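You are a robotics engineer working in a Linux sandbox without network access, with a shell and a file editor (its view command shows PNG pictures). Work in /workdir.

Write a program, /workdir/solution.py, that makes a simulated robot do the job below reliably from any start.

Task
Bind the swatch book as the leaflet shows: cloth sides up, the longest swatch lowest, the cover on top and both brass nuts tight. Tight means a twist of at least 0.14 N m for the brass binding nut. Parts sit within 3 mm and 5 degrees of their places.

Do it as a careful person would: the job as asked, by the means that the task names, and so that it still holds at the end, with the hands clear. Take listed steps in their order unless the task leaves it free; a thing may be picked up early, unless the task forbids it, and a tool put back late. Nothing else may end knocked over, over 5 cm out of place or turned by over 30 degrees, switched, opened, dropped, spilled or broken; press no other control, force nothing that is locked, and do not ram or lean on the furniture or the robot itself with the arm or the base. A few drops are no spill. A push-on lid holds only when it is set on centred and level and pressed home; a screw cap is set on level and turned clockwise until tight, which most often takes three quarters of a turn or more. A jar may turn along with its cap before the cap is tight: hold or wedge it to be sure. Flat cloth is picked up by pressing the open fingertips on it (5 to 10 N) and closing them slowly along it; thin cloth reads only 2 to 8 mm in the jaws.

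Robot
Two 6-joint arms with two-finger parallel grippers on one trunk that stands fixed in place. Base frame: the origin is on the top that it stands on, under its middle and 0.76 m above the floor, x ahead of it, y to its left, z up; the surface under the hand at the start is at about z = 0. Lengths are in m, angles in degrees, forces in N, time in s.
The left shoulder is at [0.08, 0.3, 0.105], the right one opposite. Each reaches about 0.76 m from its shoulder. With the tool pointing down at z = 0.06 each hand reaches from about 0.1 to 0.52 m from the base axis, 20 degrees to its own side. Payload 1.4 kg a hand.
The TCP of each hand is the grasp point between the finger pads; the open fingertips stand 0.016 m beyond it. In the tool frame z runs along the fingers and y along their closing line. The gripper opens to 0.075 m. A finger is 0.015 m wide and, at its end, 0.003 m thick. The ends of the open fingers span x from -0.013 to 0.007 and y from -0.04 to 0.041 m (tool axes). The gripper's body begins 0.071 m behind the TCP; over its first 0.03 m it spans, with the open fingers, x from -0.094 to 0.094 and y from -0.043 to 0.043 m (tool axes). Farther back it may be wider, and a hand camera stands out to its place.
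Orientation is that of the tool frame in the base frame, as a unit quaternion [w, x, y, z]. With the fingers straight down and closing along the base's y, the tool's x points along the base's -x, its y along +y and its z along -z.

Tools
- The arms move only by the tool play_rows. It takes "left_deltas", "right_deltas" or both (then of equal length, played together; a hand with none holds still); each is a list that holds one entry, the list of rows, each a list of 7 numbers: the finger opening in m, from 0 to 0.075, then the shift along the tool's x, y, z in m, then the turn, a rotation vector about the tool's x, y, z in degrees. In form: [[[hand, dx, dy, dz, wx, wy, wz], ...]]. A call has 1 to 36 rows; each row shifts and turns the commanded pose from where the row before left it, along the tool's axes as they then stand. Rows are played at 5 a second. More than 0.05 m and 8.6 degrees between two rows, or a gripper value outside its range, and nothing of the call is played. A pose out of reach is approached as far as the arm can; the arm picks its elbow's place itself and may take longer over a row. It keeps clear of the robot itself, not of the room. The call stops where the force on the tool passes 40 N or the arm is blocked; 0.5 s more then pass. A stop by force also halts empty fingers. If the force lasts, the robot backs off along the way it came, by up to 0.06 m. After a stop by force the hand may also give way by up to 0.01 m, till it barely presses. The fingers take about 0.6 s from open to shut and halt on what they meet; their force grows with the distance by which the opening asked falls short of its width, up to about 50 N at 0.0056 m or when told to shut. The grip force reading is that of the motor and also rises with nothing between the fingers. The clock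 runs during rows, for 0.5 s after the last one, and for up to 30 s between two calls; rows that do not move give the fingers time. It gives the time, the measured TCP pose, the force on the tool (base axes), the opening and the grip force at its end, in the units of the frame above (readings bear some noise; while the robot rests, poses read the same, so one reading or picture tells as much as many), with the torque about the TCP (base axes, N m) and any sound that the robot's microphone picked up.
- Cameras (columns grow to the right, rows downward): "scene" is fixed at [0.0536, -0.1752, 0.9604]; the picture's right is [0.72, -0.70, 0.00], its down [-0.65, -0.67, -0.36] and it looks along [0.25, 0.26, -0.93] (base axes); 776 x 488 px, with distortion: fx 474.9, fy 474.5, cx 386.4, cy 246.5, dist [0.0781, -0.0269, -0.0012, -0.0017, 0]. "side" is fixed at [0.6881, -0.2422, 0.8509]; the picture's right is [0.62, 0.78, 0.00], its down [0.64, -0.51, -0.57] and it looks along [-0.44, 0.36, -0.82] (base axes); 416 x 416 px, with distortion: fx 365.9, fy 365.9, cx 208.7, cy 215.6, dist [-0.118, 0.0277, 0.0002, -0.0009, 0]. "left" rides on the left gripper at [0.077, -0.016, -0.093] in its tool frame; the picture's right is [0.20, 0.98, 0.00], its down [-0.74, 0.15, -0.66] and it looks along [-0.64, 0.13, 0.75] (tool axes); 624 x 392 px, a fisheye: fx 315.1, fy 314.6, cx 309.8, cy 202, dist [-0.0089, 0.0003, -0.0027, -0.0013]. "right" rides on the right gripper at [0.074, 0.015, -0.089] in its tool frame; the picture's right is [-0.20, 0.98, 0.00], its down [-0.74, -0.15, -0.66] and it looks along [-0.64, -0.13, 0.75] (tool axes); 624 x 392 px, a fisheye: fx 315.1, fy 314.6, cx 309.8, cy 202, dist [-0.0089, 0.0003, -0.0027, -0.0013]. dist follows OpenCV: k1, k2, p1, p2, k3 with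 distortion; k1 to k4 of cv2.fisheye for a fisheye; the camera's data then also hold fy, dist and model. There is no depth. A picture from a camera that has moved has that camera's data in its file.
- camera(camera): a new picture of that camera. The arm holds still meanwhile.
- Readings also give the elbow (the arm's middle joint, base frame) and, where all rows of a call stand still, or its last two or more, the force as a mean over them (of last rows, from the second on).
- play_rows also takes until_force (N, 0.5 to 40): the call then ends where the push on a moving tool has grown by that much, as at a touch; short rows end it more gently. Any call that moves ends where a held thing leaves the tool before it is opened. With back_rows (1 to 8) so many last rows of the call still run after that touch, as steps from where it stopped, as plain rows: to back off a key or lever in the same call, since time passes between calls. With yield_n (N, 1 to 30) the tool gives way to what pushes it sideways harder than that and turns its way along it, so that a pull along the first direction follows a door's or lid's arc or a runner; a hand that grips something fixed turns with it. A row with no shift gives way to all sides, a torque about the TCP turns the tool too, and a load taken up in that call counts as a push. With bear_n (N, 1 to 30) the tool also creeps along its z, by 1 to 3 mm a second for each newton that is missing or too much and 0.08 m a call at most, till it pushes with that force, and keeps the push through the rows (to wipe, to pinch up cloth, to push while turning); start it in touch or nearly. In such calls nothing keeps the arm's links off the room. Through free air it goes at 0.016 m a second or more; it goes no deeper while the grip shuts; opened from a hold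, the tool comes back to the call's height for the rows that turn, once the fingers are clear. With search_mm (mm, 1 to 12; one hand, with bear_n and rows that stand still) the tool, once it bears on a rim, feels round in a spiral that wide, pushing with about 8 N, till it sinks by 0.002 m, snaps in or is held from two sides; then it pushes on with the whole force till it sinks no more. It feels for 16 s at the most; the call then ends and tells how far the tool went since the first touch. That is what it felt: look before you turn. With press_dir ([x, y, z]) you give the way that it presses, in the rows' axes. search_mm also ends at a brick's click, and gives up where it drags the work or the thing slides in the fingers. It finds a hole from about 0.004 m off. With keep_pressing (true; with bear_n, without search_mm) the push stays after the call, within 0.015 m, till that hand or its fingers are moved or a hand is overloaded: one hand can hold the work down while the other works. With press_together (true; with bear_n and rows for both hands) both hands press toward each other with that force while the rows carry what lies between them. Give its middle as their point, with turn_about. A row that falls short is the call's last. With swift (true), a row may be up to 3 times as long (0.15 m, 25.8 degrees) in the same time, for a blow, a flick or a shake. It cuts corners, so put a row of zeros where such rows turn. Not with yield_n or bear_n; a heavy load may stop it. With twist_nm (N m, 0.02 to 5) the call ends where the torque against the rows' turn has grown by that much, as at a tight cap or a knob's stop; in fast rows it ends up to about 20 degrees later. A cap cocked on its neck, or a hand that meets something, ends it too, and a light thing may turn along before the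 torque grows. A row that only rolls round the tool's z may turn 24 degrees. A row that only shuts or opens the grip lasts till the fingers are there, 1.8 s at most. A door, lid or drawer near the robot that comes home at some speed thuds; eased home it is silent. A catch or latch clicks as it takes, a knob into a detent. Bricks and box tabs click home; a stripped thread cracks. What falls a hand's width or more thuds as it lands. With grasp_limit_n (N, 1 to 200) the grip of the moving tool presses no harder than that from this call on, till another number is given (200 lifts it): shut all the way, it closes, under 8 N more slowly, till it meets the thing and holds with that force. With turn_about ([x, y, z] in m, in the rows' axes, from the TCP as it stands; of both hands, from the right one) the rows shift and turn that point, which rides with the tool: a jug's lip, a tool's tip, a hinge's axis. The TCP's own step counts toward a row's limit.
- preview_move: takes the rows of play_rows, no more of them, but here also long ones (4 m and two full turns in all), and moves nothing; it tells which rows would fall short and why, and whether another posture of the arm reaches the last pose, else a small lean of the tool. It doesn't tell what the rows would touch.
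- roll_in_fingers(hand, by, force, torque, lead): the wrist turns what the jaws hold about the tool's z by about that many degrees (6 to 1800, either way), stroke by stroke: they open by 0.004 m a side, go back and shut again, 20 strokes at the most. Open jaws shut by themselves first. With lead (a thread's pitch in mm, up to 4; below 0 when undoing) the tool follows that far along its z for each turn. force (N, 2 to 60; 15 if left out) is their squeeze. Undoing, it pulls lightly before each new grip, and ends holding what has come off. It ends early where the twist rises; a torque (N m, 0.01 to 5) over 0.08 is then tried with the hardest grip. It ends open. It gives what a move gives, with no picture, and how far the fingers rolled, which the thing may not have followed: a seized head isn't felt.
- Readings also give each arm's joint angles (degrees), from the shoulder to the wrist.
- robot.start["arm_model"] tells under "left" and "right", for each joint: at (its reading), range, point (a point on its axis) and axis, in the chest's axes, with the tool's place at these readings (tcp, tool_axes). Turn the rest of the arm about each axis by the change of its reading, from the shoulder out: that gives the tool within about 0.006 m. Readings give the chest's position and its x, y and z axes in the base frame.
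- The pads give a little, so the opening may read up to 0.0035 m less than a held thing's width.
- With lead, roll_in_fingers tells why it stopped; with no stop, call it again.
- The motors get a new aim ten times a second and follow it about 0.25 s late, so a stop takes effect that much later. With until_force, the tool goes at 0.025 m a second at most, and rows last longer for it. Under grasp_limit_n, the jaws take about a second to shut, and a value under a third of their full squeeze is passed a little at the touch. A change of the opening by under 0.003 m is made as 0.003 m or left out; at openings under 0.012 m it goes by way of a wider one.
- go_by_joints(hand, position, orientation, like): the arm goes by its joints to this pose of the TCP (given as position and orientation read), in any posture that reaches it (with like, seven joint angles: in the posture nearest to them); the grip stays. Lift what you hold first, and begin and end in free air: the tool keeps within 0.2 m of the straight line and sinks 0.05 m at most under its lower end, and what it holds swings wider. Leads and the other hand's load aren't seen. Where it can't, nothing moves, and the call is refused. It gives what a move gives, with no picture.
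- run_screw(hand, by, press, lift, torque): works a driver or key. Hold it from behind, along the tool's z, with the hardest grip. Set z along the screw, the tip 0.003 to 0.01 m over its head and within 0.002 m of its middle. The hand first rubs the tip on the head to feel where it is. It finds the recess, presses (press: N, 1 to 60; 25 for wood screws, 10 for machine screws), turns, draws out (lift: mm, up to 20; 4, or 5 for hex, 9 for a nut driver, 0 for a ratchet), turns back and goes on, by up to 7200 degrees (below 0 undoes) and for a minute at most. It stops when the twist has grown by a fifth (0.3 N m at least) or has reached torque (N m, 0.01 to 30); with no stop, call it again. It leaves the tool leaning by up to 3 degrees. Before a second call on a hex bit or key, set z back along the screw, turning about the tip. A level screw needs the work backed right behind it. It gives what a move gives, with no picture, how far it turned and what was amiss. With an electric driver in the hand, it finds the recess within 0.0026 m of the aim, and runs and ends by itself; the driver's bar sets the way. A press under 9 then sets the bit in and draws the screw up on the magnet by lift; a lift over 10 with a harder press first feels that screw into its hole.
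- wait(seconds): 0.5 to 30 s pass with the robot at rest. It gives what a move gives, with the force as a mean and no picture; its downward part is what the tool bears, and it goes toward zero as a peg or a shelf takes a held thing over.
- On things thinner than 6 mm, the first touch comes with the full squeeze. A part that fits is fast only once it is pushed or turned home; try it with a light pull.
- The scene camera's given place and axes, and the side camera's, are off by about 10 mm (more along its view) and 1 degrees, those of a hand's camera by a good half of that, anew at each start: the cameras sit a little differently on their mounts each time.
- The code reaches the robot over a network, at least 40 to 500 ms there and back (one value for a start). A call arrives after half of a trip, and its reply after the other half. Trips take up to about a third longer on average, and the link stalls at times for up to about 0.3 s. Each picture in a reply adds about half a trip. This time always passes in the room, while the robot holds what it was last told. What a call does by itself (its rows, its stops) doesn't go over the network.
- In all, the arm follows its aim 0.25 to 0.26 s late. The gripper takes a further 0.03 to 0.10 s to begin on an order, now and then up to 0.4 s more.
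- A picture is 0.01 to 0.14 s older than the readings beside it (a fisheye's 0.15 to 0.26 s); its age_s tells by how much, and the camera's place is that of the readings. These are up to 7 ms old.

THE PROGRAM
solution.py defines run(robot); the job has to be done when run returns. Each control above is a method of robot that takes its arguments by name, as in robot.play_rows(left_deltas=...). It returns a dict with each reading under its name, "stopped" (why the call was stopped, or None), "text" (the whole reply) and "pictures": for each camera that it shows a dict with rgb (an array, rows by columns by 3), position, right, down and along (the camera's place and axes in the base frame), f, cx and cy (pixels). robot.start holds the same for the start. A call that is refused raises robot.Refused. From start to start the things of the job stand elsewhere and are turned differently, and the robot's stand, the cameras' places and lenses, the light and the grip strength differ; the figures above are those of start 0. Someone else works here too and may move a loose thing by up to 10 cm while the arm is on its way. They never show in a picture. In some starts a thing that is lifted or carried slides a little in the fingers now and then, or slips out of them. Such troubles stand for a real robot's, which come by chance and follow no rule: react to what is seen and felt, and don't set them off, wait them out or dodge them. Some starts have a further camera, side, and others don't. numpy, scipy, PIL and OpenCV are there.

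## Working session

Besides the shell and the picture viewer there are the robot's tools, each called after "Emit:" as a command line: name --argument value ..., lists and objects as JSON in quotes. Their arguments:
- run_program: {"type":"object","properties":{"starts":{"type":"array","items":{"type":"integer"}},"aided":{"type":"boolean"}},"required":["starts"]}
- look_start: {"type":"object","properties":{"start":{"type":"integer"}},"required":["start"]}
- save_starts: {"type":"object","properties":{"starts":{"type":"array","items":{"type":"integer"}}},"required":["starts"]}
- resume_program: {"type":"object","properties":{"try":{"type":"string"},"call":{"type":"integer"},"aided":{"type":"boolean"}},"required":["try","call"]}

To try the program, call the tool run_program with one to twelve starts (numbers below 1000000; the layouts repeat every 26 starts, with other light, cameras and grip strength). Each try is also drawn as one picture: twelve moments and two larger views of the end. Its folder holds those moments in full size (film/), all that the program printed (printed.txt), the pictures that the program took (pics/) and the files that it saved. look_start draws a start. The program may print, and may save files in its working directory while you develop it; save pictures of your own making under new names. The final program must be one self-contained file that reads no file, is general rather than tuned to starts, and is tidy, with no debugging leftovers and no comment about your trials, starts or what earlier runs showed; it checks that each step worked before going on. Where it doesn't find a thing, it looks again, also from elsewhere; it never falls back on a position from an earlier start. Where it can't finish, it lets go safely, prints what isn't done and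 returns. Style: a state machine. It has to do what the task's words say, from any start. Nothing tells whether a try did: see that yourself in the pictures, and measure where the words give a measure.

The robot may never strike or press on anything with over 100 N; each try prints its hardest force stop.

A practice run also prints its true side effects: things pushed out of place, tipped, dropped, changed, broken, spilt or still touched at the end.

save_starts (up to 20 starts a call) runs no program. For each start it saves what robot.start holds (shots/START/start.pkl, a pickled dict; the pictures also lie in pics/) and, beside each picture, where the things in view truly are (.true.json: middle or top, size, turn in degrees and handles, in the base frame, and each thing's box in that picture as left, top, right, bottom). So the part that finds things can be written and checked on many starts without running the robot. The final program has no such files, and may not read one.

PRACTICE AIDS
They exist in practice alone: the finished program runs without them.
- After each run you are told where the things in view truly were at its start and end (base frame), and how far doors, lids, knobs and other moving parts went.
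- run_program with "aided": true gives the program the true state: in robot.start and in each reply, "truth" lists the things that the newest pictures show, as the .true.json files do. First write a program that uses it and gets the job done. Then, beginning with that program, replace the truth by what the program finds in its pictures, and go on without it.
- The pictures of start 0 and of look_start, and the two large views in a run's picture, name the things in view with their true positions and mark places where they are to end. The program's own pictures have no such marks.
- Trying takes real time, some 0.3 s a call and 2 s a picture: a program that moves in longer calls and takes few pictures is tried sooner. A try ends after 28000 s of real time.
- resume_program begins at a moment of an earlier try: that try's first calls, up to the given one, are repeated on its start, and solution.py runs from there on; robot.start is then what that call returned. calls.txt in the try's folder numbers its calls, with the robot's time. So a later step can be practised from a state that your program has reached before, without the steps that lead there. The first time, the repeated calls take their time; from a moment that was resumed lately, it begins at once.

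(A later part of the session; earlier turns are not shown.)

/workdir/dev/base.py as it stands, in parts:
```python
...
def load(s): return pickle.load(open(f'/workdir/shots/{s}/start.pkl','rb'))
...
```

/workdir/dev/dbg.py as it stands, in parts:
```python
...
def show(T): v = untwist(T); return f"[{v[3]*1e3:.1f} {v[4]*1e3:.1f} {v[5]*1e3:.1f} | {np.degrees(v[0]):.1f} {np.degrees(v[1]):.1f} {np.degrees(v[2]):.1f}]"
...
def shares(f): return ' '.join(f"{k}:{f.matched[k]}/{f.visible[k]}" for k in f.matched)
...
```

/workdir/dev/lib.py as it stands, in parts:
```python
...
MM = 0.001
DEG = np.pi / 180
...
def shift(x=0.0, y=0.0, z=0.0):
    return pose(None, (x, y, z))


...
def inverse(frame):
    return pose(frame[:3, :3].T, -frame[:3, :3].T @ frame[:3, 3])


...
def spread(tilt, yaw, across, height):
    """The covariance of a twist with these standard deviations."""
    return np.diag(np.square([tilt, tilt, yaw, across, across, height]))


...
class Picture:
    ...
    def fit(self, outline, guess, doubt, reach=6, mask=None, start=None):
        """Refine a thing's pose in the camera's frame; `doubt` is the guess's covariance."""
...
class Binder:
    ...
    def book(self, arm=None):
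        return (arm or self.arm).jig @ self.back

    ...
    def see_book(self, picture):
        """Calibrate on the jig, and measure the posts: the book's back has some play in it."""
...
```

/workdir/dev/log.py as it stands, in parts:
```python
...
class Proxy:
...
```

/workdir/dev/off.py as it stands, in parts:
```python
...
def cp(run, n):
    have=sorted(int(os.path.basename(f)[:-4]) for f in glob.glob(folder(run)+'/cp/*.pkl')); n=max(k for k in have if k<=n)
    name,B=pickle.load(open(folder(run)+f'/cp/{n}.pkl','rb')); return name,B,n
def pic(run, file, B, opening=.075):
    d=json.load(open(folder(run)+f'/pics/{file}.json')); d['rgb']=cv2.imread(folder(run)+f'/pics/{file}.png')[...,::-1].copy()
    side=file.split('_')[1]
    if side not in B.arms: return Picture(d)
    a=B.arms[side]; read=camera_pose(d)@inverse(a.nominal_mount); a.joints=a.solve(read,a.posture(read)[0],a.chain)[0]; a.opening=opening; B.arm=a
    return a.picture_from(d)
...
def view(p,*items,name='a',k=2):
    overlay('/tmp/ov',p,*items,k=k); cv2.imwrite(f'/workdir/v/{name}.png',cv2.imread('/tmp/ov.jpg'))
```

```bash
cd /workdir; cat dev/log.py dev/dbg.py dev/off.py build.sh; cat dev/exp_4.py; ls runs/011_start1 runs/011_start1/pics | head -90
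```

```text
# ---- dev logging
import copy, os
STATES = 'prepare locate_jig survey choose approach grasp set_down line_up thread lay_down inspect press screw_down regrip tighten recover give_up finish'.split()
RECORD = None
MOST_SETBACKS = 3
class Proxy:
    def __init__(s, robot, n=0): s.r, s.n, s.start, s.Refused, s.t, s.truth, s.pics = robot, n, robot.start, robot.Refused, 0, [], 0
    def __getattr__(s, name):
        def call(**k):
            s.n += 1; r = getattr(s.r, name)(**k); s.t = r.get('t', s.t)
            if RECORD: pickle.dump((s.n, name, {a: b for a, b in k.items() if 'deltas' not in a}, {**r, 'pictures': {c: {**p, 'rgb': None} for c, p in r.get('pictures', {}).items()}}), RECORD); RECORD.flush()
            if name == 'camera': s.truth = r.get('truth', [])
            elif r['stopped'] or [x for x in extra(r) if x.strip()]: say('    !', s.n, name, {a: b for a, b in k.items() if 'deltas' not in a}, ' / '.join(extra(r))[:300])
            return r
        return call
def checkpoint(B, name):
    robot = B.robot; B.robot = None
    for a in B.arms.values(): a.robot = None; a.reply = {k: v for k, v in a.reply.items() if k not in ('pictures', 'arm_model')}
    os.makedirs('cp', exist_ok=True); pickle.dump((name, B), open(f'cp/{robot.n}.pkl', 'wb'))
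    B.robot = robot
    for a in B.arms.values(): a.robot = robot
def wrap(cls, name, before=None, after=None):
    if not hasattr(cls, name): return
    f = getattr(cls, name)
    def g(self, *a, **k):
        if before: before(self, *a)
        try: r = f(self, *a, **k)
        except Setback as e:
            if name in STATES and after is None and before is not clear: say('  SETBACK', e)
            raise
        if after: after(self, r, *a)
        return r
    g.__name__ = name; setattr(cls, name, g)
def enter(name):
    def before(B):
        say(f"{B.robot.t:6.1f} #{B.robot.n} {name} [{len(B.done)}] {B.arm.side}")
        if not os.environ.get('REPLAY'): checkpoint(B, name)
    return before
for n in STATES: wrap(Binder, n, enter(n))
def truly(B):
    out = []
    for x in B.robot.truth:
        if B.todo and (B.part.length and abs(x['size'][0] - B.part.length) < .002 and 'swatch' in x['name'] or not B.part.length and 'binding nut' in x['name']):
            out.append(f"TRUE({x['centre'][0]*1e3:.0f} {x['centre'][1]*1e3:.0f} {x['centre'][2]*1e3:.0f} yaw {x['yaw']:.0f} tilt {x['tilt']})")
    return ' '.join(out)
def mid(B, T): return where(T @ shift(B.part.middle, 0, -B.part.height / 2))
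LAST = {}
wrap(Picture, 'fit', None, lambda p, r, *a: LAST.setdefault('fits', []).append(r) if len(LAST.get('fits', [])) < 500 else None)
def clear(*a): LAST['fits'] = []
def best(): return max(LAST['fits'], key=lambda f: f.score)
wrap(Binder, 'notice', None, lambda B, r, *a: say('    seen', ' '.join(f"{s.length*1e3:.0f}@({s.frame[0,3]*1e3:.0f},{s.frame[1,3]*1e3:.0f},{s.frame[2,3]*1e3:.0f},{np.degrees(yaw_of(s.frame)):.0f})" for s in r)))
wrap(Binder, 'plan_for', None, lambda B, r, *a: say('    plan', r.arm.side, where(r.frame), 'SR'[int(r.grip[0,0] > 0)], round(np.degrees(np.arcsin(-r.grip[2,0]))), '' if r.stopover is None else 'via ' + where(r.stopover)))
wrap(Binder, 'measure', clear, lambda B, r, *a: say('    measure', mid(B, r), shares(best()), truly(B)))
wrap(Binder, 'see_held', clear, lambda B, r: say('    held', show(B.plan.grip @ B.held @ shift(B.part.middle)).replace('[', f'[mid {B.part.middle*1e3:.0f}: '), 'at', show(inverse(B.book() @ B.part.seat) @ B.arm.tool @ B.held), shares(best()), f"op {B.arm.opening*1e3:.1f}", truly(B)))
wrap(Binder, 'see_book', clear, lambda B, r, *a: say('    book', where(B.arm.jig), 'back', show(B.back), shares(LAST['fits'][0]), shares(r)))
wrap(Arm, 'settle', None, lambda A, r, goal, *a: say('    settled', show(inverse(goal) @ A.tool), 'trim', np.degrees(A.trim)))
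def after_inspect(B):
    pass
_tick = Binder.tick_off
def tick(B):
    say('    DONE', B.part.name, shares(best()), show(inverse(B.book() @ B.part.seat) @ B.arm.tool @ B.arm.mount @ best().in_camera), truly(B)); _tick(B)
Binder.tick_off = tick
wrap(Binder, 'inspect', clear)
import types
_m = sys.modules['sol'] = types.ModuleType('sol')
for _n in 'Binder Arm Plate Nut Plan Spot Fit Picture plate_outline'.split():
    globals()[_n].__module__ = 'sol'; setattr(_m, _n, globals()[_n])
RESUME = None
def run(robot):
    global RECORD
    if not os.environ.get('REPLAY'):
        RECORD = open('replies.pkl', 'wb'); pickle.dump((0, 'start', {}, robot.start), RECORD)
    if RESUME:
        name, B = pickle.load(open(RESUME, 'rb')); B.robot = Proxy(robot, int(os.path.basename(RESUME)[:-4]))
        for a in B.arms.values(): a.robot = B.robot
        B.prepare = getattr(B, name)
        _cp = checkpoint
        def first():
            del B.prepare; return getattr(B, name)
        B.prepare = first
    else: B = Binder(Proxy(robot))
    B.run(); say('END', B.robot.t, B.robot.n)

import pickle, time, sys, os
np.set_printoptions(precision=2, suppress=True, linewidth=200)
LOG = sys.stdout if os.environ.get('REPLAY') else open('log.txt', 'w', buffering=1)
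def say(*a): print(*a, file=LOG)
def show(T): v = untwist(T); return f"[{v[3]*1e3:.1f} {v[4]*1e3:.1f} {v[5]*1e3:.1f} | {np.degrees(v[0]):.1f} {np.degrees(v[1]):.1f} {np.degrees(v[2]):.1f}]"
def where(T): return f"({T[0,3]*1e3:.1f} {T[1,3]*1e3:.1f} {T[2,3]*1e3:.1f} yaw {np.degrees(yaw_of(T)):.1f} tilt {np.degrees(T[0,2]):.1f} {np.degrees(T[1,2]):.1f})"
def shares(f): return ' '.join(f"{k}:{f.matched[k]}/{f.visible[k]}" for k in f.matched)
def overlay(name, picture, *items, k=2):
    im = cv2.resize(picture.data['rgb'][..., ::-1], None, fx=k, fy=k, interpolation=cv2.INTER_CUBIC)
    for (outline, T), col in zip(items, ((0,255,0),(255,0,255),(255,255,0),(0,0,255))*9):
        X = np.vstack(list(outline(inverse(T)[:3,3]).values()))[:, :3]
        for u in picture.project(carry(T, X)):
            x, y = ((u+.5)*k-.5).round().astype(int); im[max(y,0):max(y+2,0), max(x,0):max(x+2,0)] = col
    cv2.imwrite(name+'.jpg', im)
def extra(r):
    return [x for x in r['text'].split('\n') if not any(x.startswith(k) for k in ('t:','left_','right_','chest','taken','left joints','right joints'))]
def true_of(robot, key, camera='left'):
    r = robot.camera(camera=camera); return [(x['centre'], x['yaw'], x['tilt']) for x in r.get('truth', []) if key in x['name']]
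"""offline access to a run: exec the library + dev logging, load checkpoints, replay replies"""
import os, sys, glob, json, pickle
os.environ['REPLAY']='1'
exec(compile(''.join(open(f).read() for f in sorted(glob.glob('/workdir/src/*.py'))+['/workdir/dev/dbg.py','/workdir/dev/log.py']),'lib_all','exec'))
def folder(run): return glob.glob(f'/workdir/runs/{run}*')[0] if not os.path.isdir(f'/workdir/runs/{run}') else f'/workdir/runs/{run}'
def cp(run, n):
    have=sorted(int(os.path.basename(f)[:-4]) for f in glob.glob(folder(run)+'/cp/*.pkl')); n=max(k for k in have if k<=n)
    name,B=pickle.load(open(folder(run)+f'/cp/{n}.pkl','rb')); return name,B,n
def pic(run, file, B, opening=.075):
    d=json.load(open(folder(run)+f'/pics/{file}.json')); d['rgb']=cv2.imread(folder(run)+f'/pics/{file}.png')[...,::-1].copy()
    side=file.split('_')[1]
    if side not in B.arms: return Picture(d)
    a=B.arms[side]; read=camera_pose(d)@inverse(a.nominal_mount); a.joints=a.solve(read,a.posture(read)[0],a.chain)[0]; a.opening=opening; B.arm=a
    return a.picture_from(d)
class Replay:
    class Refused(Exception): pass
    def __init__(s, run, n=0):
        s.dir=folder(run); f=open(s.dir+'/replies.pkl','rb'); s.R=[]
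        try:
            while True: s.R.append(pickle.load(f))
        except EOFError: pass
        s.start=s.R.pop(0)[3]; files=[f for f in sorted(glob.glob(s.dir+'/pics/*.png')) if not os.path.basename(f).startswith('000')]
        cams=[r for r in s.R if r[1]=='camera']; s.files={r[0]:f for r,f in zip(cams,files)}; s.seek(n)
    def seek(s,n): s.i=sum(r[0]<=n for r in s.R)
    def __getattr__(s, name):
        def call(**k):
            if s.i>=len(s.R): raise SystemExit('replay ended')
            n,what,args,r=s.R[s.i]
            if name=='camera':
                while what!='camera':
                    for a in s.B.arms.values(): a.take(r)
                    s.i+=1; n,what,args,r=s.R[s.i]
                s.i+=1; c=args['camera']
                if c!=k['camera']: raise SystemExit(f'replay diverged at {n}')
                return {**r,'pictures':{c:{**r['pictures'][c],'rgb':cv2.imread(s.files[n])[...,::-1].copy()}}}
            if what=='camera': return [x for x in s.R[:s.i] if x[1]!='camera'][-1][3]
            s.i+=1; return r
        return call
def resume(run, n=None):
    if n is None: R=Replay(run); B=Binder(Proxy(R)); R.B=B; return B.prepare,B
    name,B,n=cp(run,n); R=Replay(run,n); R.B=B; B.robot=Proxy(R,n)
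    for a in B.arms.values(): a.robot=B.robot
    return getattr(B,name),B
def steps(state, count):
    for _ in range(count):
        state=state()
        if not state: break
    return state
def at(run, n):
    """Binder and picture of camera call n"""
    name,B,k=cp(run,n-1); R=Replay(run); B.robot=Proxy(R,n)
    for a in B.arms.values():
        a.robot=B.robot; last=[x for x in R.R if x[0]<n and x[1]!='camera']
        if last: a.take(last[-1][3])
    _,_,args,r=[x for x in R.R if x[0]==n][0]; c=args['camera']; d={**r['pictures'][c],'rgb':cv2.imread(R.files[n])[...,::-1].copy()}; B.robot.truth=r.get('truth',[])
    if c not in B.arms: return B,Picture(d)
    B.arm=B.arms[c]; return B,B.arm.picture_from(d)
def view(p,*items,name='a',k=2):
    overlay('/tmp/ov',p,*items,k=k); cv2.imwrite(f'/workdir/v/{name}.png',cv2.imread('/tmp/ov.jpg'))
#!/bin/bash
cd /workdir; cat src/*.py > dev/lib.py; cat dev/lib.py "$@" > solution.py; python3 -m py_compile solution.py && wc -l solution.py
def see_jig(arm, top=BACK_TOP, hide=(), first=False, name=None):
    p = arm.look(); outline = partial(jig_outline, top); guess = inverse(p.eye) @ arm.jig
    mask = p.without(*hide)
    doubt = spread(3*DEG, 3*DEG, 0.02, 0.015) if first else spread(0.5*DEG, 0.5*DEG, 0.002, 0.002)
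    start = p.best_shift(outline, guess, np.eye(3)[:2], 0.025, 0.002, mask) if first else None
    f = p.fit(outline, guess, doubt, 14 if first else 5, mask, start)
    say('jig', show(inverse(guess) @ f.in_camera), shares(f))
    arm.learn(p, f)
    if name: overlay(name, p, (outline, f.in_camera))
    return p, f
def run(robot):
    L, R = Arm(robot, 'left'), Arm(robot, 'right')
    for a in (L, R): say('mount', a.learn_mount(a.picture_from(robot.start['pictures'][a.side])))
    shots, truth = [], list(robot.start['truth'])
    def shot(a):
        r = robot.camera(camera=a.side); shots.append((a.side, a.joints, a.opening, r['pictures'][a.side])); truth.extend(r['truth'])
    R.swing(np.radians((0,-20,95,85,90,0))); shot(R)
    for q in ((-40,-15,90,85,90,-110),(-12,-20,95,85,90,-100),(20,-20,95,85,90,-70),(55,-10,85,85,90,-40),(68,8,67,85,90,-25)):
        ok = L.swing(np.radians(q)); say(q, ok, np.degrees(L.joints), L.reply['t'], extra(L.reply)); shot(L)
    pickle.dump((robot.start, shots, truth), open('shots.pkl', 'wb'))
    back = [x for x in truth if 'book back' in x['name']][0]
    L.first_jig = flat(0.28, back['centre'][1]+JIG_MIDDLE, 0, -90*DEG)
    go = lambda T, **k: L.swing(L.posture(T)[0], **k)
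    for i,(x, y, z, yaw) in enumerate(((0.0,0,0.13,0), (0.0,0.03,0.1,40))):
        go(L.jig @ flat(x, y, z, yaw*DEG) @ DOWNWARD); see_jig(L, first=True)
    nuts = [x['centre'] for x in truth if 'binding nut' in x['name']]
    c = min(nuts, key=lambda c: abs(np.hypot(c[0]-.06, c[1]-.3) - .3))
    N = flat(c[0], c[1], NUT_HEIGHT, np.arctan2(c[1]-.3, c[0]-.06))
    grip = shift(0, 0, FINGERTIP-0.011) @ DOWNWARD
    L.jaws = 0.04
    go(shift(z=0.06) @ N @ grip)
    for h in (0.018, None):
        p = L.look(); guess = inverse(p.eye) @ N
        f = p.fit(nut_outline, guess, spread(0.5*DEG, 0.01, 0.008, 0.003), 5, None, p.best_shift(nut_outline, guess, np.eye(3)[:2], 0.012, 0.001))
        say('nut', where(p.eye @ f.in_camera), shares(f)); N = levelled(p.eye @ f.in_camera, NUT_HEIGHT)
        if h: L.glide(shift(z=h) @ N @ grip, hold=2)
    L.glide(P := N @ grip, step=0.005); say('at grip', show(inverse(P) @ L.tool), L.force)
    L.set_jaws(0.0, grasp_limit_n=30); say('closed', L.opening, L.reply['left_grip_force'], extra(L.reply), L.reply['t'])
    def held(guess, name=None):
        p = L.look(); f = p.fit(nut_outline, inverse(L.mount) @ guess, spread(2*DEG, 0.01, 0.003, 0.002), 6)
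        H = L.mount @ f.in_camera; say('held', show(grip @ H), shares(f))
        if name: overlay(name, p, (nut_outline, f.in_camera), (partial(jig_outline, BACK_TOP), inverse(p.eye) @ L.jig), k=3)
        return H, p, f
    H, _, _ = held(inverse(grip))
    post = L.jig @ shift(HOLES[0]); bearing = np.arctan2(post[1,3]-.3, post[0,3]-.06)
    top = lambda x, y, z, yaw=bearing+70*DEG: flat(*(L.jig @ shift(HOLES[0]))[:2,3], POST_TOP + NUT_HEIGHT + z, yaw) @ shift(x, y) @ inverse(H)
    go(top(-0.03, 0, 0.015), before=[shift(z=0.075) @ L.tool]); H, _, _ = held(H, 'o_held')
    see_jig(L, hide=[carry(inverse(L.mount) @ H, box_edges((-.011,.011),(-.011,.011),(-.014,0)))], name='o_side')
    for k in range(4):
        L.glide(top(0, 0, 0.008), top(0, 0, 0.003), step=0.005); a = show(inverse(top(0,0,0.003)) @ L.tool); t = L.reply['t']
        L.settle(top(0, 0, 0.003)); b = show(inverse(top(0,0,0.003)) @ L.tool); t = L.reply['t'] - t
        L.glide(top(0, 0, 0.001), step=0.001); say('hover', a, b, f'{t:.1f}', show(inverse(top(0,0,0.001)) @ L.tool), np.degrees(L.trim))
        if k < 3: L.glide(top(0.01*(k-1), 0.01, 0.008))
    H, p, f = held(H, 'o_hover')
    L.glide(top(0, 0, -0.003), step=0.001); say('down', show(inverse(L.jig) @ L.tool @ H), L.force, extra(L.reply), L.reply['t'])
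    L.play([], 3, bear_n=5, search_mm=3); L.command = L.read_tool; say('search', show(inverse(L.jig) @ L.tool @ H), L.force, extra(L.reply), L.reply['t'])
    H, p, f = held(H, 'o_in'); say(true_of(robot, 'binding nut'))
    for i in range(5):
        n = 6
        L.play_rows([[0, 0,0,0, 0,0,24]]*n, L.command @ turn(z=24*n*DEG), twist_nm=0.2)
        say('turned', show(inverse(L.jig) @ L.tool), L.force, L.reply['left_wrist_torque'], np.degrees(L.joints[5]), extra(L.reply), L.reply['t'], true_of(robot, 'binding nut'))
        if L.reply['stopped']: break
        L.play_rows([[0.034, 0,0,0, 0,0,0]] + [[0.034, 0,0,0, 0,0,-24]]*n + [[0.0]*7], L.command @ turn(z=-24*n*DEG))
        say('back', show(inverse(L.jig) @ L.tool), L.force, L.opening, L.reply['left_grip_force'], np.degrees(L.joints[5]), extra(L.reply), L.reply['t'])
    L.set_jaws(0.04); L.glide(shift(z=0.04) @ L.tool); see_jig(L, name='o_end')
runs/011_start1:
calls.txt
cp
film
film.png
log.txt
pics
printed.txt
solution.py

runs/011_start1/pics:
000_left.json
000_left.png
000_right.json
000_right.png
000_scene.json
000_scene.png
000_side.json
000_side.png
004_left.json
004_left.png
006_left.json
006_left.png
009_left.json
009_left.png
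011_left.json
011_left.png
014_left.json
014_left.png
016_left.json
016_left.png
019_left.json
019_left.png
021_left.json
021_left.png
024_left.json
024_left.png
027_left.json
027_left.png
031_right.json
031_right.png
034_right.json
034_right.png
037_right.json
037_right.png
039_scene.json
039_scene.png
040_side.json
040_side.png
043_left.json
043_left.png
045_left.json
045_left.png
050_left.json
050_left.png
054_left.json
054_left.png
056_left.json
056_left.png
064_left.json
064_left.png
070_left.json
070_left.png
075_left.json
075_left.png
077_left.json
077_left.png
079_left.json
079_left.png
082_left.json
082_left.png
084_left.json
084_left.png
087_left.json
087_left.png
089_left.json
089_left.png
093_right.json
093_right.png
096_right.json
096_right.png
098_right.json
098_right.png
101_scene.json
101_scene.png
102_side.json
102_side.png
104_left.json
104_left.png
109_left.json
```

```bash
cd /workdir; cat runs/011_start1/log.txt | head -90; cat runs/011_start1/printed.txt | tail -20; cat shots/1/pics/000_scene.true.json 2>/dev/null | head -50; ls shots/1 shots/1/*
```

```text
   0.0 #0 prepare [0] left
   0.0 #0 locate_jig [0] left
  16.7 #7 survey [0] left
    seen 141@(149,-108,17,-73) 109@(235,-99,17,-73) 119@(391,-42,21,-73) 180@(307,-43,14,-72)
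    seen 
    seen 85@(428,196,21,-90) 0@(356,285,14,0) 0@(167,219,16,-0)
    seen 99@(395,419,12,-88) 153@(479,449,14,-88)
    seen 132@(309,431,14,-88)
    seen 131@(311,432,14,-88)
    seen 86@(433,190,14,-91)
    seen 
    seen 
    seen 
    seen 
    seen 
  74.0 #31 choose [0] right
    plan left (306.5 -42.6 17.0 yaw -72.1 tilt 0.0 0.0) S 15 
  74.0 #31 approach [0] right
    seen 141@(149,-109,19,-74) 108@(236,-100,18,-73) 176@(307,-46,16,-74)
    measure (322.2 -94.3 15.0 yaw -73.6 tilt 0.0 0.0) spine:18/18 near:47/50 far:50/50 hole 0:18/20 hole 1:17/20 end:14/14 TRUE(323 -97 15 yaw -74 tilt 0)
    plan left (308.0 -45.9 17.0 yaw -73.6 tilt 0.0 0.0) S 15 
  80.1 #33 grasp [0] left
    measure (323.1 -93.6 15.1 yaw -73.5 tilt 0.0 0.0) spine:0/0 near:43/43 far:48/48 hole 0:0/0 hole 1:18/20 end:13/14 TRUE(323 -97 15 yaw -74 tilt 0)
  89.2 #38 line_up [0] left
    held [mid 51: 50.6 0.1 2.8 | -0.7 -0.1 -0.0] at [262.0 30.4 79.0 | -0.7 -0.7 16.1] spine:2/2 near:22/23 far:39/41 hole 0:18/20 hole 1:19/20 end:14/14 op 54.4 TRUE(323 -97 91 yaw -74 tilt 0)
    held [mid 51: 50.7 0.1 2.7 | -0.4 -0.1 -0.1] at [-29.7 40.3 61.9 | 0.4 -0.0 0.1] spine:2/2 near:21/22 far:36/41 hole 0:17/20 hole 1:17/20 end:13/14 op 54.4 TRUE(320 193 75 yaw -90 tilt 1)
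    book (277.7 216.9 0.0 yaw -89.7 tilt 0.0 0.0) back [0.9 -0.0 0.0 | 0.0 0.0 0.2] inner:37/37 outer:34/34 post 0:25/32 post 1:29/32
  94.8 #42 thread [0] left
    held [mid 51: 50.7 0.1 2.7 | -0.5 -0.2 -0.0] at [0.0 0.4 48.1 | 0.0 -0.3 -0.1] spine:2/2 near:22/23 far:40/41 hole 0:17/20 hole 1:17/20 end:12/14 op 54.4 TRUE(280 163 62 yaw -90 tilt 0)
    settled [-0.8 0.2 -0.1 | -0.0 0.0 0.0] trim [-0.2  -0.02 -0.12  0.03 -0.14 -0.16]
    held [mid 51: 50.7 0.1 2.7 | -0.6 -0.1 -0.0] at [-0.4 0.9 41.4 | 0.1 0.0 0.2] spine:2/2 near:22/23 far:40/41 hole 0:17/20 hole 1:17/20 end:13/14 op 54.4 TRUE(280 163 55 yaw -90 tilt 1)
 105.3 #50 lay_down [0] left
 110.2 #53 inspect [0] left
  SETBACK it hangs on the posts
  SETBACK it hangs on the posts
 113.0 #55 recover [0] left
 115.8 #57 choose [0] left
 115.8 #57 survey [0] left
    seen 142@(151,-108,18,-73) 108@(236,-98,18,-73) 119@(395,-43,19,-73)
    seen 
    seen 86@(430,196,20,-90) 0@(358,285,13,-0) 0@(169,221,18,-0)
    seen 99@(396,419,13,-88) 132@(310,433,13,-88)
    seen 163@(222,447,19,-89)
    seen 149@(468,442,22,-88)
    seen 88@(433,189,17,-91)
    seen 
    seen 
    seen 
    seen 
    seen 
 171.4 #81 choose [0] right
    plan left (222.0 447.0 17.0 yaw -88.9 tilt 0.0 0.0) R 0 
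 171.4 #81 approach [0] right
    seen 98@(396,420,15,-88) 163@(224,447,17,-88)
  SETBACK it is not where it was seen
 177.9 #83 recover [0] left
 180.7 #85 choose [0] left
 180.7 #85 survey [0] left
    seen 142@(151,-108,17,-74) 121@(393,-42,21,-72) 109@(236,-98,17,-73)
    seen 
    seen 86@(430,195,19,-90) 0@(357,285,13,-0) 0@(168,219,15,0)
    seen 98@(395,419,13,-88) 132@(310,433,12,-88)
    seen 152@(476,449,15,-88)
    seen 148@(468,441,23,-89)
    seen 85@(432,189,18,-91)
    seen 
    seen 
    seen 
    seen 
    seen 
  SETBACK it is not to be seen
 240.4 #109 recover [0] right
 244.5 #111 choose [0] right
 244.5 #111 survey [0] right
    seen 143@(150,-108,18,-74) 109@(236,-98,17,-73) 120@(392,-43,21,-73)
    seen 
    seen 86@(429,196,21,-89) 0@(356,285,15,-0) 0@(168,220,16,0)
    seen 98@(394,419,15,-88) 153@(479,449,14,-88) 132@(309,433,13,-88)
    seen 164@(222,447,20,-89)
    seen 
    seen 88@(434,191,14,-91)
    seen 
    seen 
    seen 
    seen 
    seen 
 301.5 #135 choose [0] right
    plan left (222.0 446.8 17.0 yaw -89.2 tilt 0.0 0.0) R 0 
 301.5 #135 approach [0] right
    seen 98@(396,419,16,-88) 163@(224,446,17,-88)
Setback with the swatch of 175 mm: it hangs on the posts
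Setback with the swatch of 175 mm: it is not where it was seen
Setback with the swatch of 175 mm: it is not to be seen
Setback with the swatch of 175 mm: it is not where it was seen
Setback with the swatch of 175 mm: it is not where it was seen
Setback with the swatch of 175 mm: it is not where it was seen
Setback with the swatch of 175 mm: it is not to be seen
Setback with the swatch of 175 mm: it is not where it was seen
Setback with the swatch of 175 mm: it is not to be seen
Not done: the swatch of 175 mm, the swatch of 164 mm, the swatch of 153 mm, the swatch of 142 mm, the swatch of 131 mm, the swatch of 120 mm, the swatch of 109 mm, the swatch of 98 mm, the cover, the first nut, the second nut
{"time_s": 0.0, "things": [{"name": "blue canvas swatch", "centre": [0.323, -0.097, 0.015], "size": [0.175, 0.055, 0.004], "yaw": -74.0, "tilt": 0, "foot_top_z": [0.013, 0.017], "box": [407, 254, 493, 280]}, {"name": "beige canvas swatch", "centre": [0.229, 0.398, 0.015], "size": [0.164, 0.055, 0.004], "yaw": -89.0, "tilt": 0, "foot_top_z": [0.013, 0.017], "box": [168, 232, 252, 264]}, {"name": "green canvas swatch", "centre": [0.484, 0.403, 0.015], "size": [0.153, 0.055, 0.004], "yaw": -89.0, "tilt": 0, "foot_top_z": [0.013, 0.017], "box": [233, 141, 284, 158]}, {"name": "yellow canvas swatch", "centre": [0.16, -0.145, 0.015], "size": [0.142, 0.055, 0.004], "yaw": -74.0, "tilt": 0, "foot_top_z": [0.013, 0.017], "box": [415, 335, 489, 365]}, {"name": "red canvas swatch", "centre": [0.314, 0.4, 0.015], "size": [0.131, 0.055, 0.004], "yaw": -89.0, "tilt": 0, "foot_top_z": [0.013, 0.017], "box": [223, 192, 259, 225]}, {"name": "grey canvas swatch", "centre": [0.404, -0.074, 0.015], "size": [0.12, 0.055, 0.004], "yaw": -74.0, "tilt": 0, "foot_top_z": [0.013, 0.017], "box": [420,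 216, 477, 242]}, {"name": "teal canvas swatch", "centre": [0.241, -0.121, 0.015], "size": [0.109, 0.055, 0.004], "yaw": -74.0, "tilt": 0, "foot_top_z": [0.013, 0.017], "box": [423, 294, 478, 321]}, {"name": "orange canvas swatch", "centre": [0.399, 0.401, 0.015], "size": [0.098, 0.055, 0.004], "yaw": -89.0, "tilt": 0, "foot_top_z": [0.013, 0.017], "box": [219, 156, 265, 188]}, {"name": "swatch book cover", "centre": [0.437, 0.179, 0.015], "size": [0.087, 0.055, 0.004], "yaw": -91.0, "tilt": 0, "foot_top_z": [0.013, 0.017], "box": [318, 167, 364, 200]}, {"name": "brass binding nut", "centre": [0.17, 0.215, 0.007], "size": [0.021, 0.021, 0.014], "yaw": -154.0, "tilt": 0, "foot_top_z": [0.0, 0.014], "box": [277, 288, 289, 299]}, {"name": "brass binding nut", "centre": [0.361, 0.279, 0.007], "size": [0.021, 0.021, 0.014], "yaw": -11.0, "tilt": 0, "foot_top_z": [0.0, 0.014], "box": [281, 197, 292, 208]}, {"name": "rain hood", "centre": [0.36, -0.3, 0.016], "size": [0.09, 0.09, 0.032], "yaw": 0.0, "tilt": 0, "foot_top_z": [0.0, 0.032], "box": [526, 259, 570, 301]}, {"name": "swatch rest", "centre": [0.356, 0.401, 0.007], "size": [0.08, 0.31, 0.013], "yaw": -89.0, "tilt": 0, "foot_top_z": [0.0, 0.013], "box": [219, 145, 268, 261]}, {"name": "swatch rest", "centre": [0.437, 0.179, 0.007], "size": [0.08, 0.068, 0.013], "yaw": -91.0, "tilt": 0, "foot_top_z": [0.0, 0.013], "box": [319, 167, 363, 205]}, {"name": "cover pole", "centre": [0.38, -0.45, 0.099], "size": [0.14, 0.14, 0.197], "yaw": 0.0, "tilt": 0, "foot_top_z": [0.0, 0.197], "box": [607, 246, 686, 309]}, {"name": "knurled hood nut", "centre": [0.5, -0.39, 0.012], "size": [0.034, 0.034, 0.024], "yaw": 0.0, "tilt": 0, "foot_top_z": [0.0, 0.024]}]}shots/1/start.pkl

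shots/1:
pics
start.pkl

shots/1/pics:
000_left.json
000_left.png
000_left.true.json
000_right.json
000_right.png
000_right.true.json
000_scene.json
000_scene.png
000_scene.true.json
000_side.json
000_side.png
000_side.true.json
```

View /workdir/runs/011_start1/pics/000_scene.png

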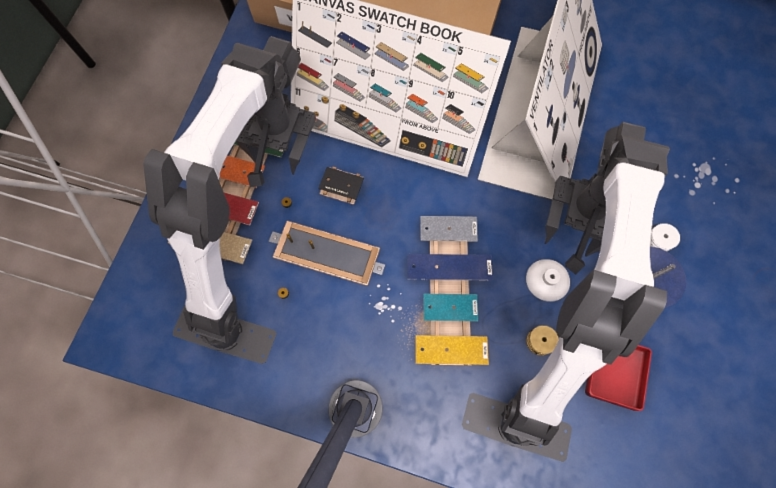

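```bash
cd /workdir; python3 - <<'E'
import json,glob
for s in range(26):
    T={}
    for f in glob.glob(f'shots/{s}/pics/*.true.json'):
        d=json.load(open(f)); d=d['things'] if isinstance(d,dict) else d
        for x in d: T[(x['name'],tuple(x['centre']))]=x
    sw=[x for x in T.values() if 'swatch' in x['name'] and 'rest' not in x['name'] and 'back' not in x['name'] and 'leaflet' not in x['name']]
    nuts=[x['centre'][:2] for x in T.values() if 'binding nut' in x['name']]
    back=[x['centre'][1] for x in T.values() if 'book back' in x['name']]
    print(s,len(sw),set(x['tilt'] for x in sw),back,nuts, [ (x['centre'][:2],x['yaw']) for x in sw if 'cover' in x['name']])
E
```

```text
0 9 {0} [] [[0.37, 0.063], [0.2, 0.138]] [([0.443, 0.063], -102.0)]
1 9 {0} [] [[0.17, 0.215], [0.361, 0.279]] [([0.437, 0.179], -91.0)]
2 9 {0} [] [[0.441, -0.012], [0.415, 0.205]] [([0.436, 0.123], -106.0)]
3 9 {0} [] [[0.383, 0.191], [0.475, 0.279]] [([0.393, 0.087], -102.0)]
4 9 {0} [] [[0.379, 0.185], [0.473, -0.015]] [([0.439, 0.074], -115.0)]
5 9 {0} [] [[0.198, 0.132], [0.395, 0.151]] [([0.412, 0.073], -90.0)]
6 9 {0} [] [[0.132, 0.077], [0.378, 0.181]] [([0.415, 0.027], -84.0)]
7 9 {0} [] [[0.148, 0.183], [0.169, 0.059]] [([0.404, 0.22], -118.0)]
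8 9 {0} [] [[0.503, 0.124], [0.171, 0.035]] [([0.396, 0.153], -82.0)]
9 9 {0} [] [[0.538, 0.357], [0.382, 0.165]] [([0.416, 0.088], -80.0)]
10 9 {0} [] [[0.483, 0.199], [0.352, 0.061]] [([0.404, 0.183], -85.0)]
11 9 {0} [] [[0.325, -0.014], [0.37, 0.196]] [([0.385, 0.109], -102.0)]
12 9 {0} [] [[0.419, 0.177], [0.169, 0.009]] [([0.422, -0.015], -73.0)]
13 9 {0} [] [[0.274, -0.102], [0.137, 0.064]] [([0.417, 0.02], -88.0)]
14 9 {0} [] [[0.362, 0.148], [0.167, 0.215]] [([0.443, 0.186], -88.0)]
15 9 {0} [] [[0.204, 0.025], [0.386, 0.252]] [([0.396, 0.154], -61.0)]
16 9 {0} [] [[0.481, 0.295], [0.346, 0.328]] [([0.416, 0.153], -98.0)]
17 9 {0} [] [[0.384, 0.08], [0.201, 0.026]] [([0.418, 0.155], -80.0)]
18 9 {0} [] [[0.184, 0.208], [0.483, -0.15]] [([0.427, 0.204], -89.0)]
19 9 {0} [] [[0.486, 0.16], [0.337, 0.015]] [([0.389, 0.176], -99.0)]
20 9 {0} [] [[0.2, -0.019], [0.524, -0.084]] [([0.414, 0.024], -110.0)]
21 9 {0} [] [[0.333, 0.194], [0.177, 0.007]] [([0.421, 0.043], -94.0)]
22 9 {0} [] [[0.131, -0.037], [0.401, 0.142]] [([0.433, 0.012], -109.0)]
23 9 {0} [] [[0.435, 0.161], [0.164, 0.115]] [([0.394, 0.242], -70.0)]
24 9 {0} [] [[0.439, -0.056], [0.342, 0.007]] [([0.407, 0.207], -108.0)]
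25 9 {0} [0.01] [[0.391, 0.158], [0.36, 0.087]] [([0.393, -0.035], -94.0)]
```

View /workdir/runs/011_start1/pics/087_left.png

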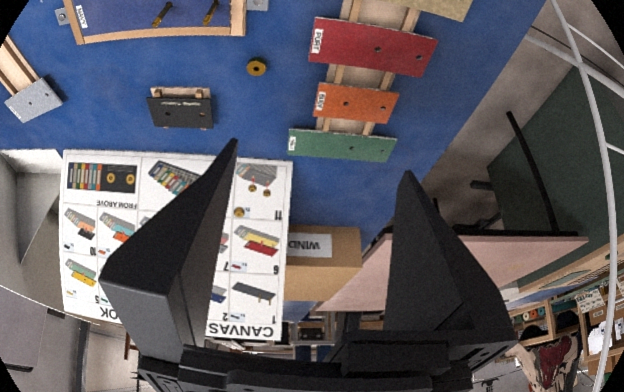

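```bash
cd /workdir; cat runs/011_start1/calls.txt | sed -n 28,60p | cut -c1-200
```

```text
28 69.6 s camera
29 74.0 s play_rows
30 74.2 s camera
31 75.2 s camera
32 80.1 s play_rows
33 80.3 s camera
34 83.0 s play_rows
35 83.3 s camera
36 85.4 s play_rows
37 87.1 s play_rows
38 89.2 s play_rows
39 89.5 s camera
40 93.3 s play_rows
41 94.8 s play_rows
42 95.1 s camera
43 98.0 s play_rows
44 98.2 s camera
45 99.6 s play_rows
46 100.7 s play_rows
47 101.9 s play_rows
48 103.0 s play_rows
49 105.3 s play_rows
50 105.6 s camera
51 107.6 s play_rows
52 109.1 s play_rows
53 110.2 s play_rows
54 113.0 s play_rows
55 113.3 s camera
56 114.4 s play_rows
57 115.8 s play_rows
58 119.1 s play_rows
59 119.3 s camera
60 122.0 s play_rows
```

```bash
cd /workdir; ls /tmp/pics.pkl runs/011_start1/cp | head -40; cat > /tmp/t.py <<'E'
exec(open('/workdir/dev/off.py').read())
name,B,n=cp('011_start1',53); print(name,n)
B.robot=Proxy.__new__(Proxy); B.robot.truth=[]
B.held=None
p=pic('011_start1','070_left',B)
part=B.part
B.done.append(B.todo.pop(0)); B.see_book(p); B.todo.insert(0,B.done.pop())
guess=inverse(p.eye)@B.book()@part.seat
for doubt in (spread(.3*DEG,.5*DEG,.6*MM,.4*MM),spread(3*DEG,.7*DEG,.7*MM,10*MM)):
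  for h in (0,3,6,12,20):
    f=p.fit(part.outline,guess,doubt,3,start=guess@shift(z=h*MM))
    print(h,show(inverse(guess)@f.in_camera),shares(f),round(f.score,1))
f=p.fit(part.outline,guess,spread(.3*DEG,.5*DEG,.6*MM,.4*MM),3)
view(p,(part.outline,f.in_camera))
E
python3 /tmp/t.py
```

```text
/tmp/pics.pkl

runs/011_start1/cp:
111.pkl
135.pkl
139.pkl
163.pkl
167.pkl
191.pkl
195.pkl
221.pkl
245.pkl
249.pkl
31.pkl
38.pkl
42.pkl
57.pkl
81.pkl
85.pkl
thread 42
    book (277.0 218.1 0.0 yaw -89.8 tilt 0.0 0.0) back [-0.4 -0.3 0.0 | 0.0 0.0 0.4] inner:17/17 outer:100/100 post 0:17/32 post 1:31/32
0 [-0.5 -0.7 0.1 | 0.0 0.3 0.3] spine:18/18 near:30/50 far:29/50 hole 0:16/20 hole 1:17/20 end:11/14 71.3
3 [-0.5 -0.6 0.2 | 0.1 0.2 0.3] spine:18/18 near:28/50 far:35/50 hole 0:16/20 hole 1:18/20 end:11/14 74.2
6 [0.2 -0.7 0.6 | 0.1 -0.6 0.1] spine:0/18 near:40/50 far:34/50 hole 0:6/20 hole 1:6/20 end:0/14 52.8
12 [-0.5 -0.7 0.1 | 0.0 0.3 0.2] spine:18/18 near:30/50 far:26/50 hole 0:16/20 hole 1:16/20 end:11/14 69.1
20 [-0.5 -0.7 0.1 | 0.0 0.3 0.2] spine:18/18 near:31/50 far:28/50 hole 0:16/20 hole 1:17/20 end:11/14 71.5
0 [-1.1 -0.7 1.1 | 0.0 0.6 0.2] spine:18/18 near:33/50 far:25/50 hole 0:16/20 hole 1:17/20 end:14/14 72.4
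3 [-1.9 -0.4 4.2 | 0.3 -0.6 -0.4] spine:12/18 near:42/50 far:47/50 hole 0:9/20 hole 1:10/20 end:14/14 84.3
6 [0.2 -0.5 5.6 | -0.3 0.5 -0.2] spine:2/18 near:44/50 far:47/50 hole 0:8/20 hole 1:11/20 end:14/14 79.1
12 [0.1 -0.1 12.6 | -0.7 1.0 -0.2] spine:3/18 near:42/50 far:2/50 hole 0:7/20 hole 1:15/20 end:7/14 42.3
20 [0.4 0.2 18.7 | 0.8 0.1 -0.1] spine:1/18 near:43/50 far:6/50 hole 0:7/20 hole 1:8/20 end:2/14 36.9
```

View /workdir/v/a.png

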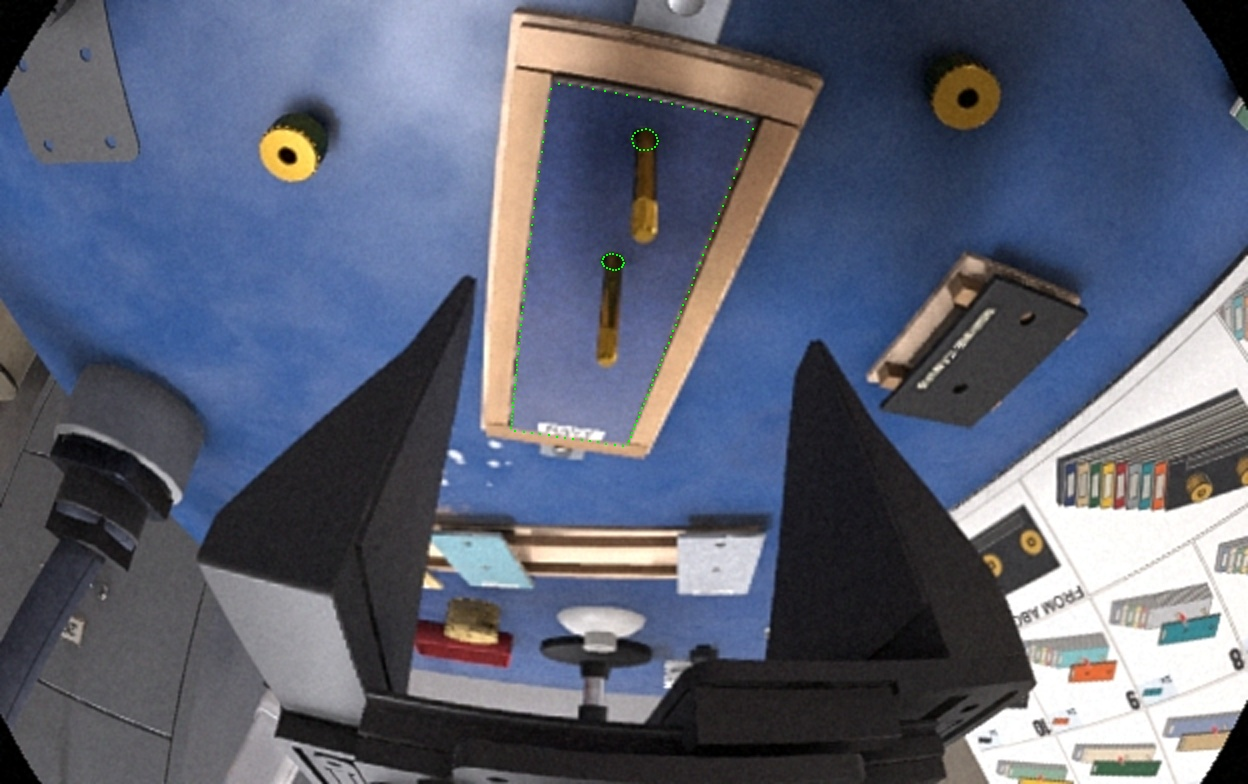

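```bash
cd /workdir; cat dev/sv.py dev/t6.py dev/t5b.py; cat dev/base.py | head -60
```

```text
import sys,pickle; sys.path.insert(0,'/workdir/dev')
from lib import *
class Rb: pass
def survey(s, run='009'):
    start,shots,truth=pickle.load(open(f'/workdir/runs/{run}_start{s}/shots.pkl','rb'))
    r=Rb(); r.start=start
    A={k:Arm(r,k) for k in ('left','right')}
    for a in A.values(): a.learn_mount(a.picture_from(start['pictures'][a.side]))
    P=[]
    for side,q,op,data in shots:
        a=A[side]; a.joints=q; a.opening=op; P.append((a,a.picture_from(data)))
    T={(x['name'],tuple(x['centre'])):x for x in truth}
    return A,P,list(T.values())
if __name__=='__main__':
    ims=[]
    for s in (3,12):
        A,P,T=survey(s)
        for a,p in P:
            xs=np.arange(.62,0.0,-.002); ys=np.arange(.62,-.4,-.002)
            X=np.stack(np.broadcast_arrays(xs[:,None],ys[None,:],.017),-1)
            uv=p.project(carry(inverse(p.eye),X))
            im=p.sample(p.data['rgb'],uv)*p.sample(p.clear,uv,cv2.INTER_NEAREST)[...,None]
            ims.append(im[...,::-1]); print(s,a.side,p.eye[:3,3],p.eye[:3,2])
    cv2.imwrite('/workdir/v/a.png',np.vstack([np.hstack(ims[i:i+3]) for i in range(0,12,3)]))
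from sv import *
np.set_printoptions(precision=0, suppress=True, linewidth=200)
sh=lambda f:' '.join(f"{f.matched[k]}/{f.visible[k]}" for k in f.matched)
ims=[]
for name,p,T in pickle.load(open('/tmp/pics.pkl','rb')):
    nuts=[np.array(x['centre']) for x in T if 'binding nut' in x['name']]
    for rank,f in enumerate(find_nuts(p)):
        c=p.eye@f.in_camera; d=min((np.linalg.norm(c[:2,3]-n[:2]) for n in nuts),default=1)
        face=Face(p,f.in_camera,(-20,21),(-20,21)); r=np.hypot(face.x,face.y); top=(r>4.5)&(r<9); col=face.colour(top)
        diff=face.difference(col); out=np.percentile(diff[(r>13)&(r<16)],25); m=np.percentile(diff[top],75); h=face.hole_contrast(0,2.9)
        if d<.035 or f.share('rim')>.75 and out>1.5*m and h>1.3 and c[0,3]<.57:
            print(name,rank,d<.035,sh(f),c[:3,3]*1e3,f"d{d*1e3:.0f}",col,f"m{m:.1f} out{out:.1f} h{h:.1f} {np.linalg.norm(f.in_camera[:3,3]):.2f}")
            uv=p.project(carry(f.in_camera,np.stack([face.x,face.y,0*face.x],-1)*MM)); im=cv2.resize(p.sample(p.data['rgb'],uv,cv2.INTER_CUBIC)[...,::-1],(100,100)); cv2.putText(im,f"{name} {rank} {'T' if d<.035 else 'F'}",(0,10),0,.35,(0,255,255)); ims.append(im)
while len(ims)%14: ims.append(ims[0]*0)
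cv2.imwrite('/workdir/v/a.png',np.vstack([np.hstack(ims[i:i+14]) for i in range(0,len(ims),14)]))
from sv import *
np.set_printoptions(precision=0, suppress=True, linewidth=200)
rows=pickle.load(open('/tmp/rows.pkl','rb'))
sh=lambda f:' '.join(f"{f.matched[k]}/{f.visible[k]}" for k in f.matched)
def ok(r): f=r[4]; return min(f.share('near'),f.share('far'),f.share('spine'))>.6 and r[7]<12 and min(r[8])>1.6
for r in rows:
    f=r[4]
    if r[1] and (ok(r) and not abs(r[2]-r[3])<6 or not ok(r) and f.share()>.8) or not r[1] and ok(r):
        print(r[0],r[1],ok(r),r[2],f"{r[3]:.0f}",sh(f),r[5][:3,3]*1e3,r[6],f"m{r[7]:.1f} h{r[8][0]:.1f} {r[8][1]:.1f}",r[9],f"{r[11]:.2f}")
for s in (3,10,12,16,19,25):
    print(s,{L:[ (int(r[3]) if r[3]==r[3] else 0) for r in rows if r[0].startswith(f'{s}.') and r[1] and ok(r) and r[2]==L] for L in (175,164,153,142,131,120,109,98,87)})
import numpy as np, cv2, pickle, json
from scipy.spatial.transform import Rotation as Rot
def load(s): return pickle.load(open(f'/workdir/shots/{s}/start.pkl','rb'))
def truth(s):
    T={}
    for c in ['scene','left','right','side']:
        try:
            for x in json.load(open(f'/workdir/shots/{s}/pics/000_{c}.true.json'))['things']:
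                T[(x['name'],tuple(x['centre']))]=x
        except FileNotFoundError: pass
    return list(T.values())
def camRT(p):
    R=np.array([p['right'],p['down'],p['along']]).T
    u,_,v=np.linalg.svd(R); return u@v,np.array(p['position'])
def proj_cam(p,X):
    X=np.asarray(X,float); d=p['dist']
    if p['model']=='fisheye':
        r=np.hypot(X[...,0],X[...,1])+1e-12; th=np.arctan2(r,X[...,2]); t2=th*th
        s=th*(1+t2*(d[0]+t2*(d[1]+t2*(d[2]+t2*d[3]))))/r
        x,y=X[...,0]*s,X[...,1]*s
    else:
        a,b=X[...,0]/X[...,2],X[...,1]/X[...,2]; r2=a*a+b*b
        k=1+r2*(d[0]+r2*(d[1]+r2*d[4]))
        x=a*k+2*d[2]*a*b+d[3]*(r2+2*a*a); y=b*k+d[2]*(r2+2*b*b)+2*d[3]*a*b
    return np.stack([p['f']*x+p['cx'],p['fy']*y+p['cy']],-1)
def proj(p,X):
    R,t=camRT(p); return proj_cam(p,(np.asarray(X)-t)@R)
def ortho(p,z,x0,x1,y0,y1,res):
    xs=np.arange(x1,x0,-res); ys=np.arange(y1,y0,-res)
    X=np.stack(np.broadcast_arrays(xs[:,None],ys[None,:],z),-1)
    uv=proj(p,X).astype(np.float32)
    return cv2.remap(p['rgb'],uv[...,0],uv[...,1],cv2.INTER_CUBIC)
class Kin:
    def __init__(s,start,side):
        m=start['arm_model'][side]; k=[0,1,3,4,5,6]
        s.at=np.radians(m['at'])[k]; s.rng=np.radians(m['range'])[k]
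        s.pt=np.array(m['point'])[k]+[0,0,0.105]; s.ax=np.array(m['axis'])[k]; s.ax/=np.linalg.norm(s.ax,axis=1)[:,None]
        s.tcp=np.array(m['tcp'])+[0,0,0.105]; u,_,v=np.linalg.svd(np.array(m['tool_axes']).T); s.R0=u@v
    def fk(s,q):
        R=np.eye(3); t=np.zeros(3); P=[];A=[]
        for i in range(6):
            p=R@s.pt[i]+t; a=R@s.ax[i]; P.append(p);A.append(a)
            Q=cv2.Rodrigues(a*(q[i]-s.at[i]))[0]; R=Q@R; t=Q@(t-p)+p
        x=R@s.tcp+t; P=np.array(P);A=np.array(A)
        return x,R@s.R0,np.vstack([np.cross(A,x-P).T,A.T])
    def ik(s,x,R,q0=None):
        q=s.at.copy() if q0 is None else q0.copy()
        if q0 is None: q[0]=s.at[0]+s.ax[0][2]*np.arctan2(x[1]-s.pt[0][1],x[0]-s.pt[0][0])
        for _ in range(100):
            a,B,J=s.fk(q); e=np.r_[x-a,0.2*Rot.from_matrix(R@B.T).as_rotvec()]; J=J*np.array([1,1,1,.2,.2,.2])[:,None]
            d=np.linalg.solve(J.T@J+1e-5*np.eye(6),J.T@e); q+=d*min(1,0.3/(np.abs(d).max()+1e-9))
            if np.linalg.norm(e)<1e-5: break
        return q,np.linalg.norm(e)
def down(yaw):
    c,s=np.cos(np.radians(yaw)),np.sin(np.radians(yaw)); x=np.array([c,s,0]); z=np.array([0,0,-1.]); return np.array([x,np.cross(z,x),z]).T
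```

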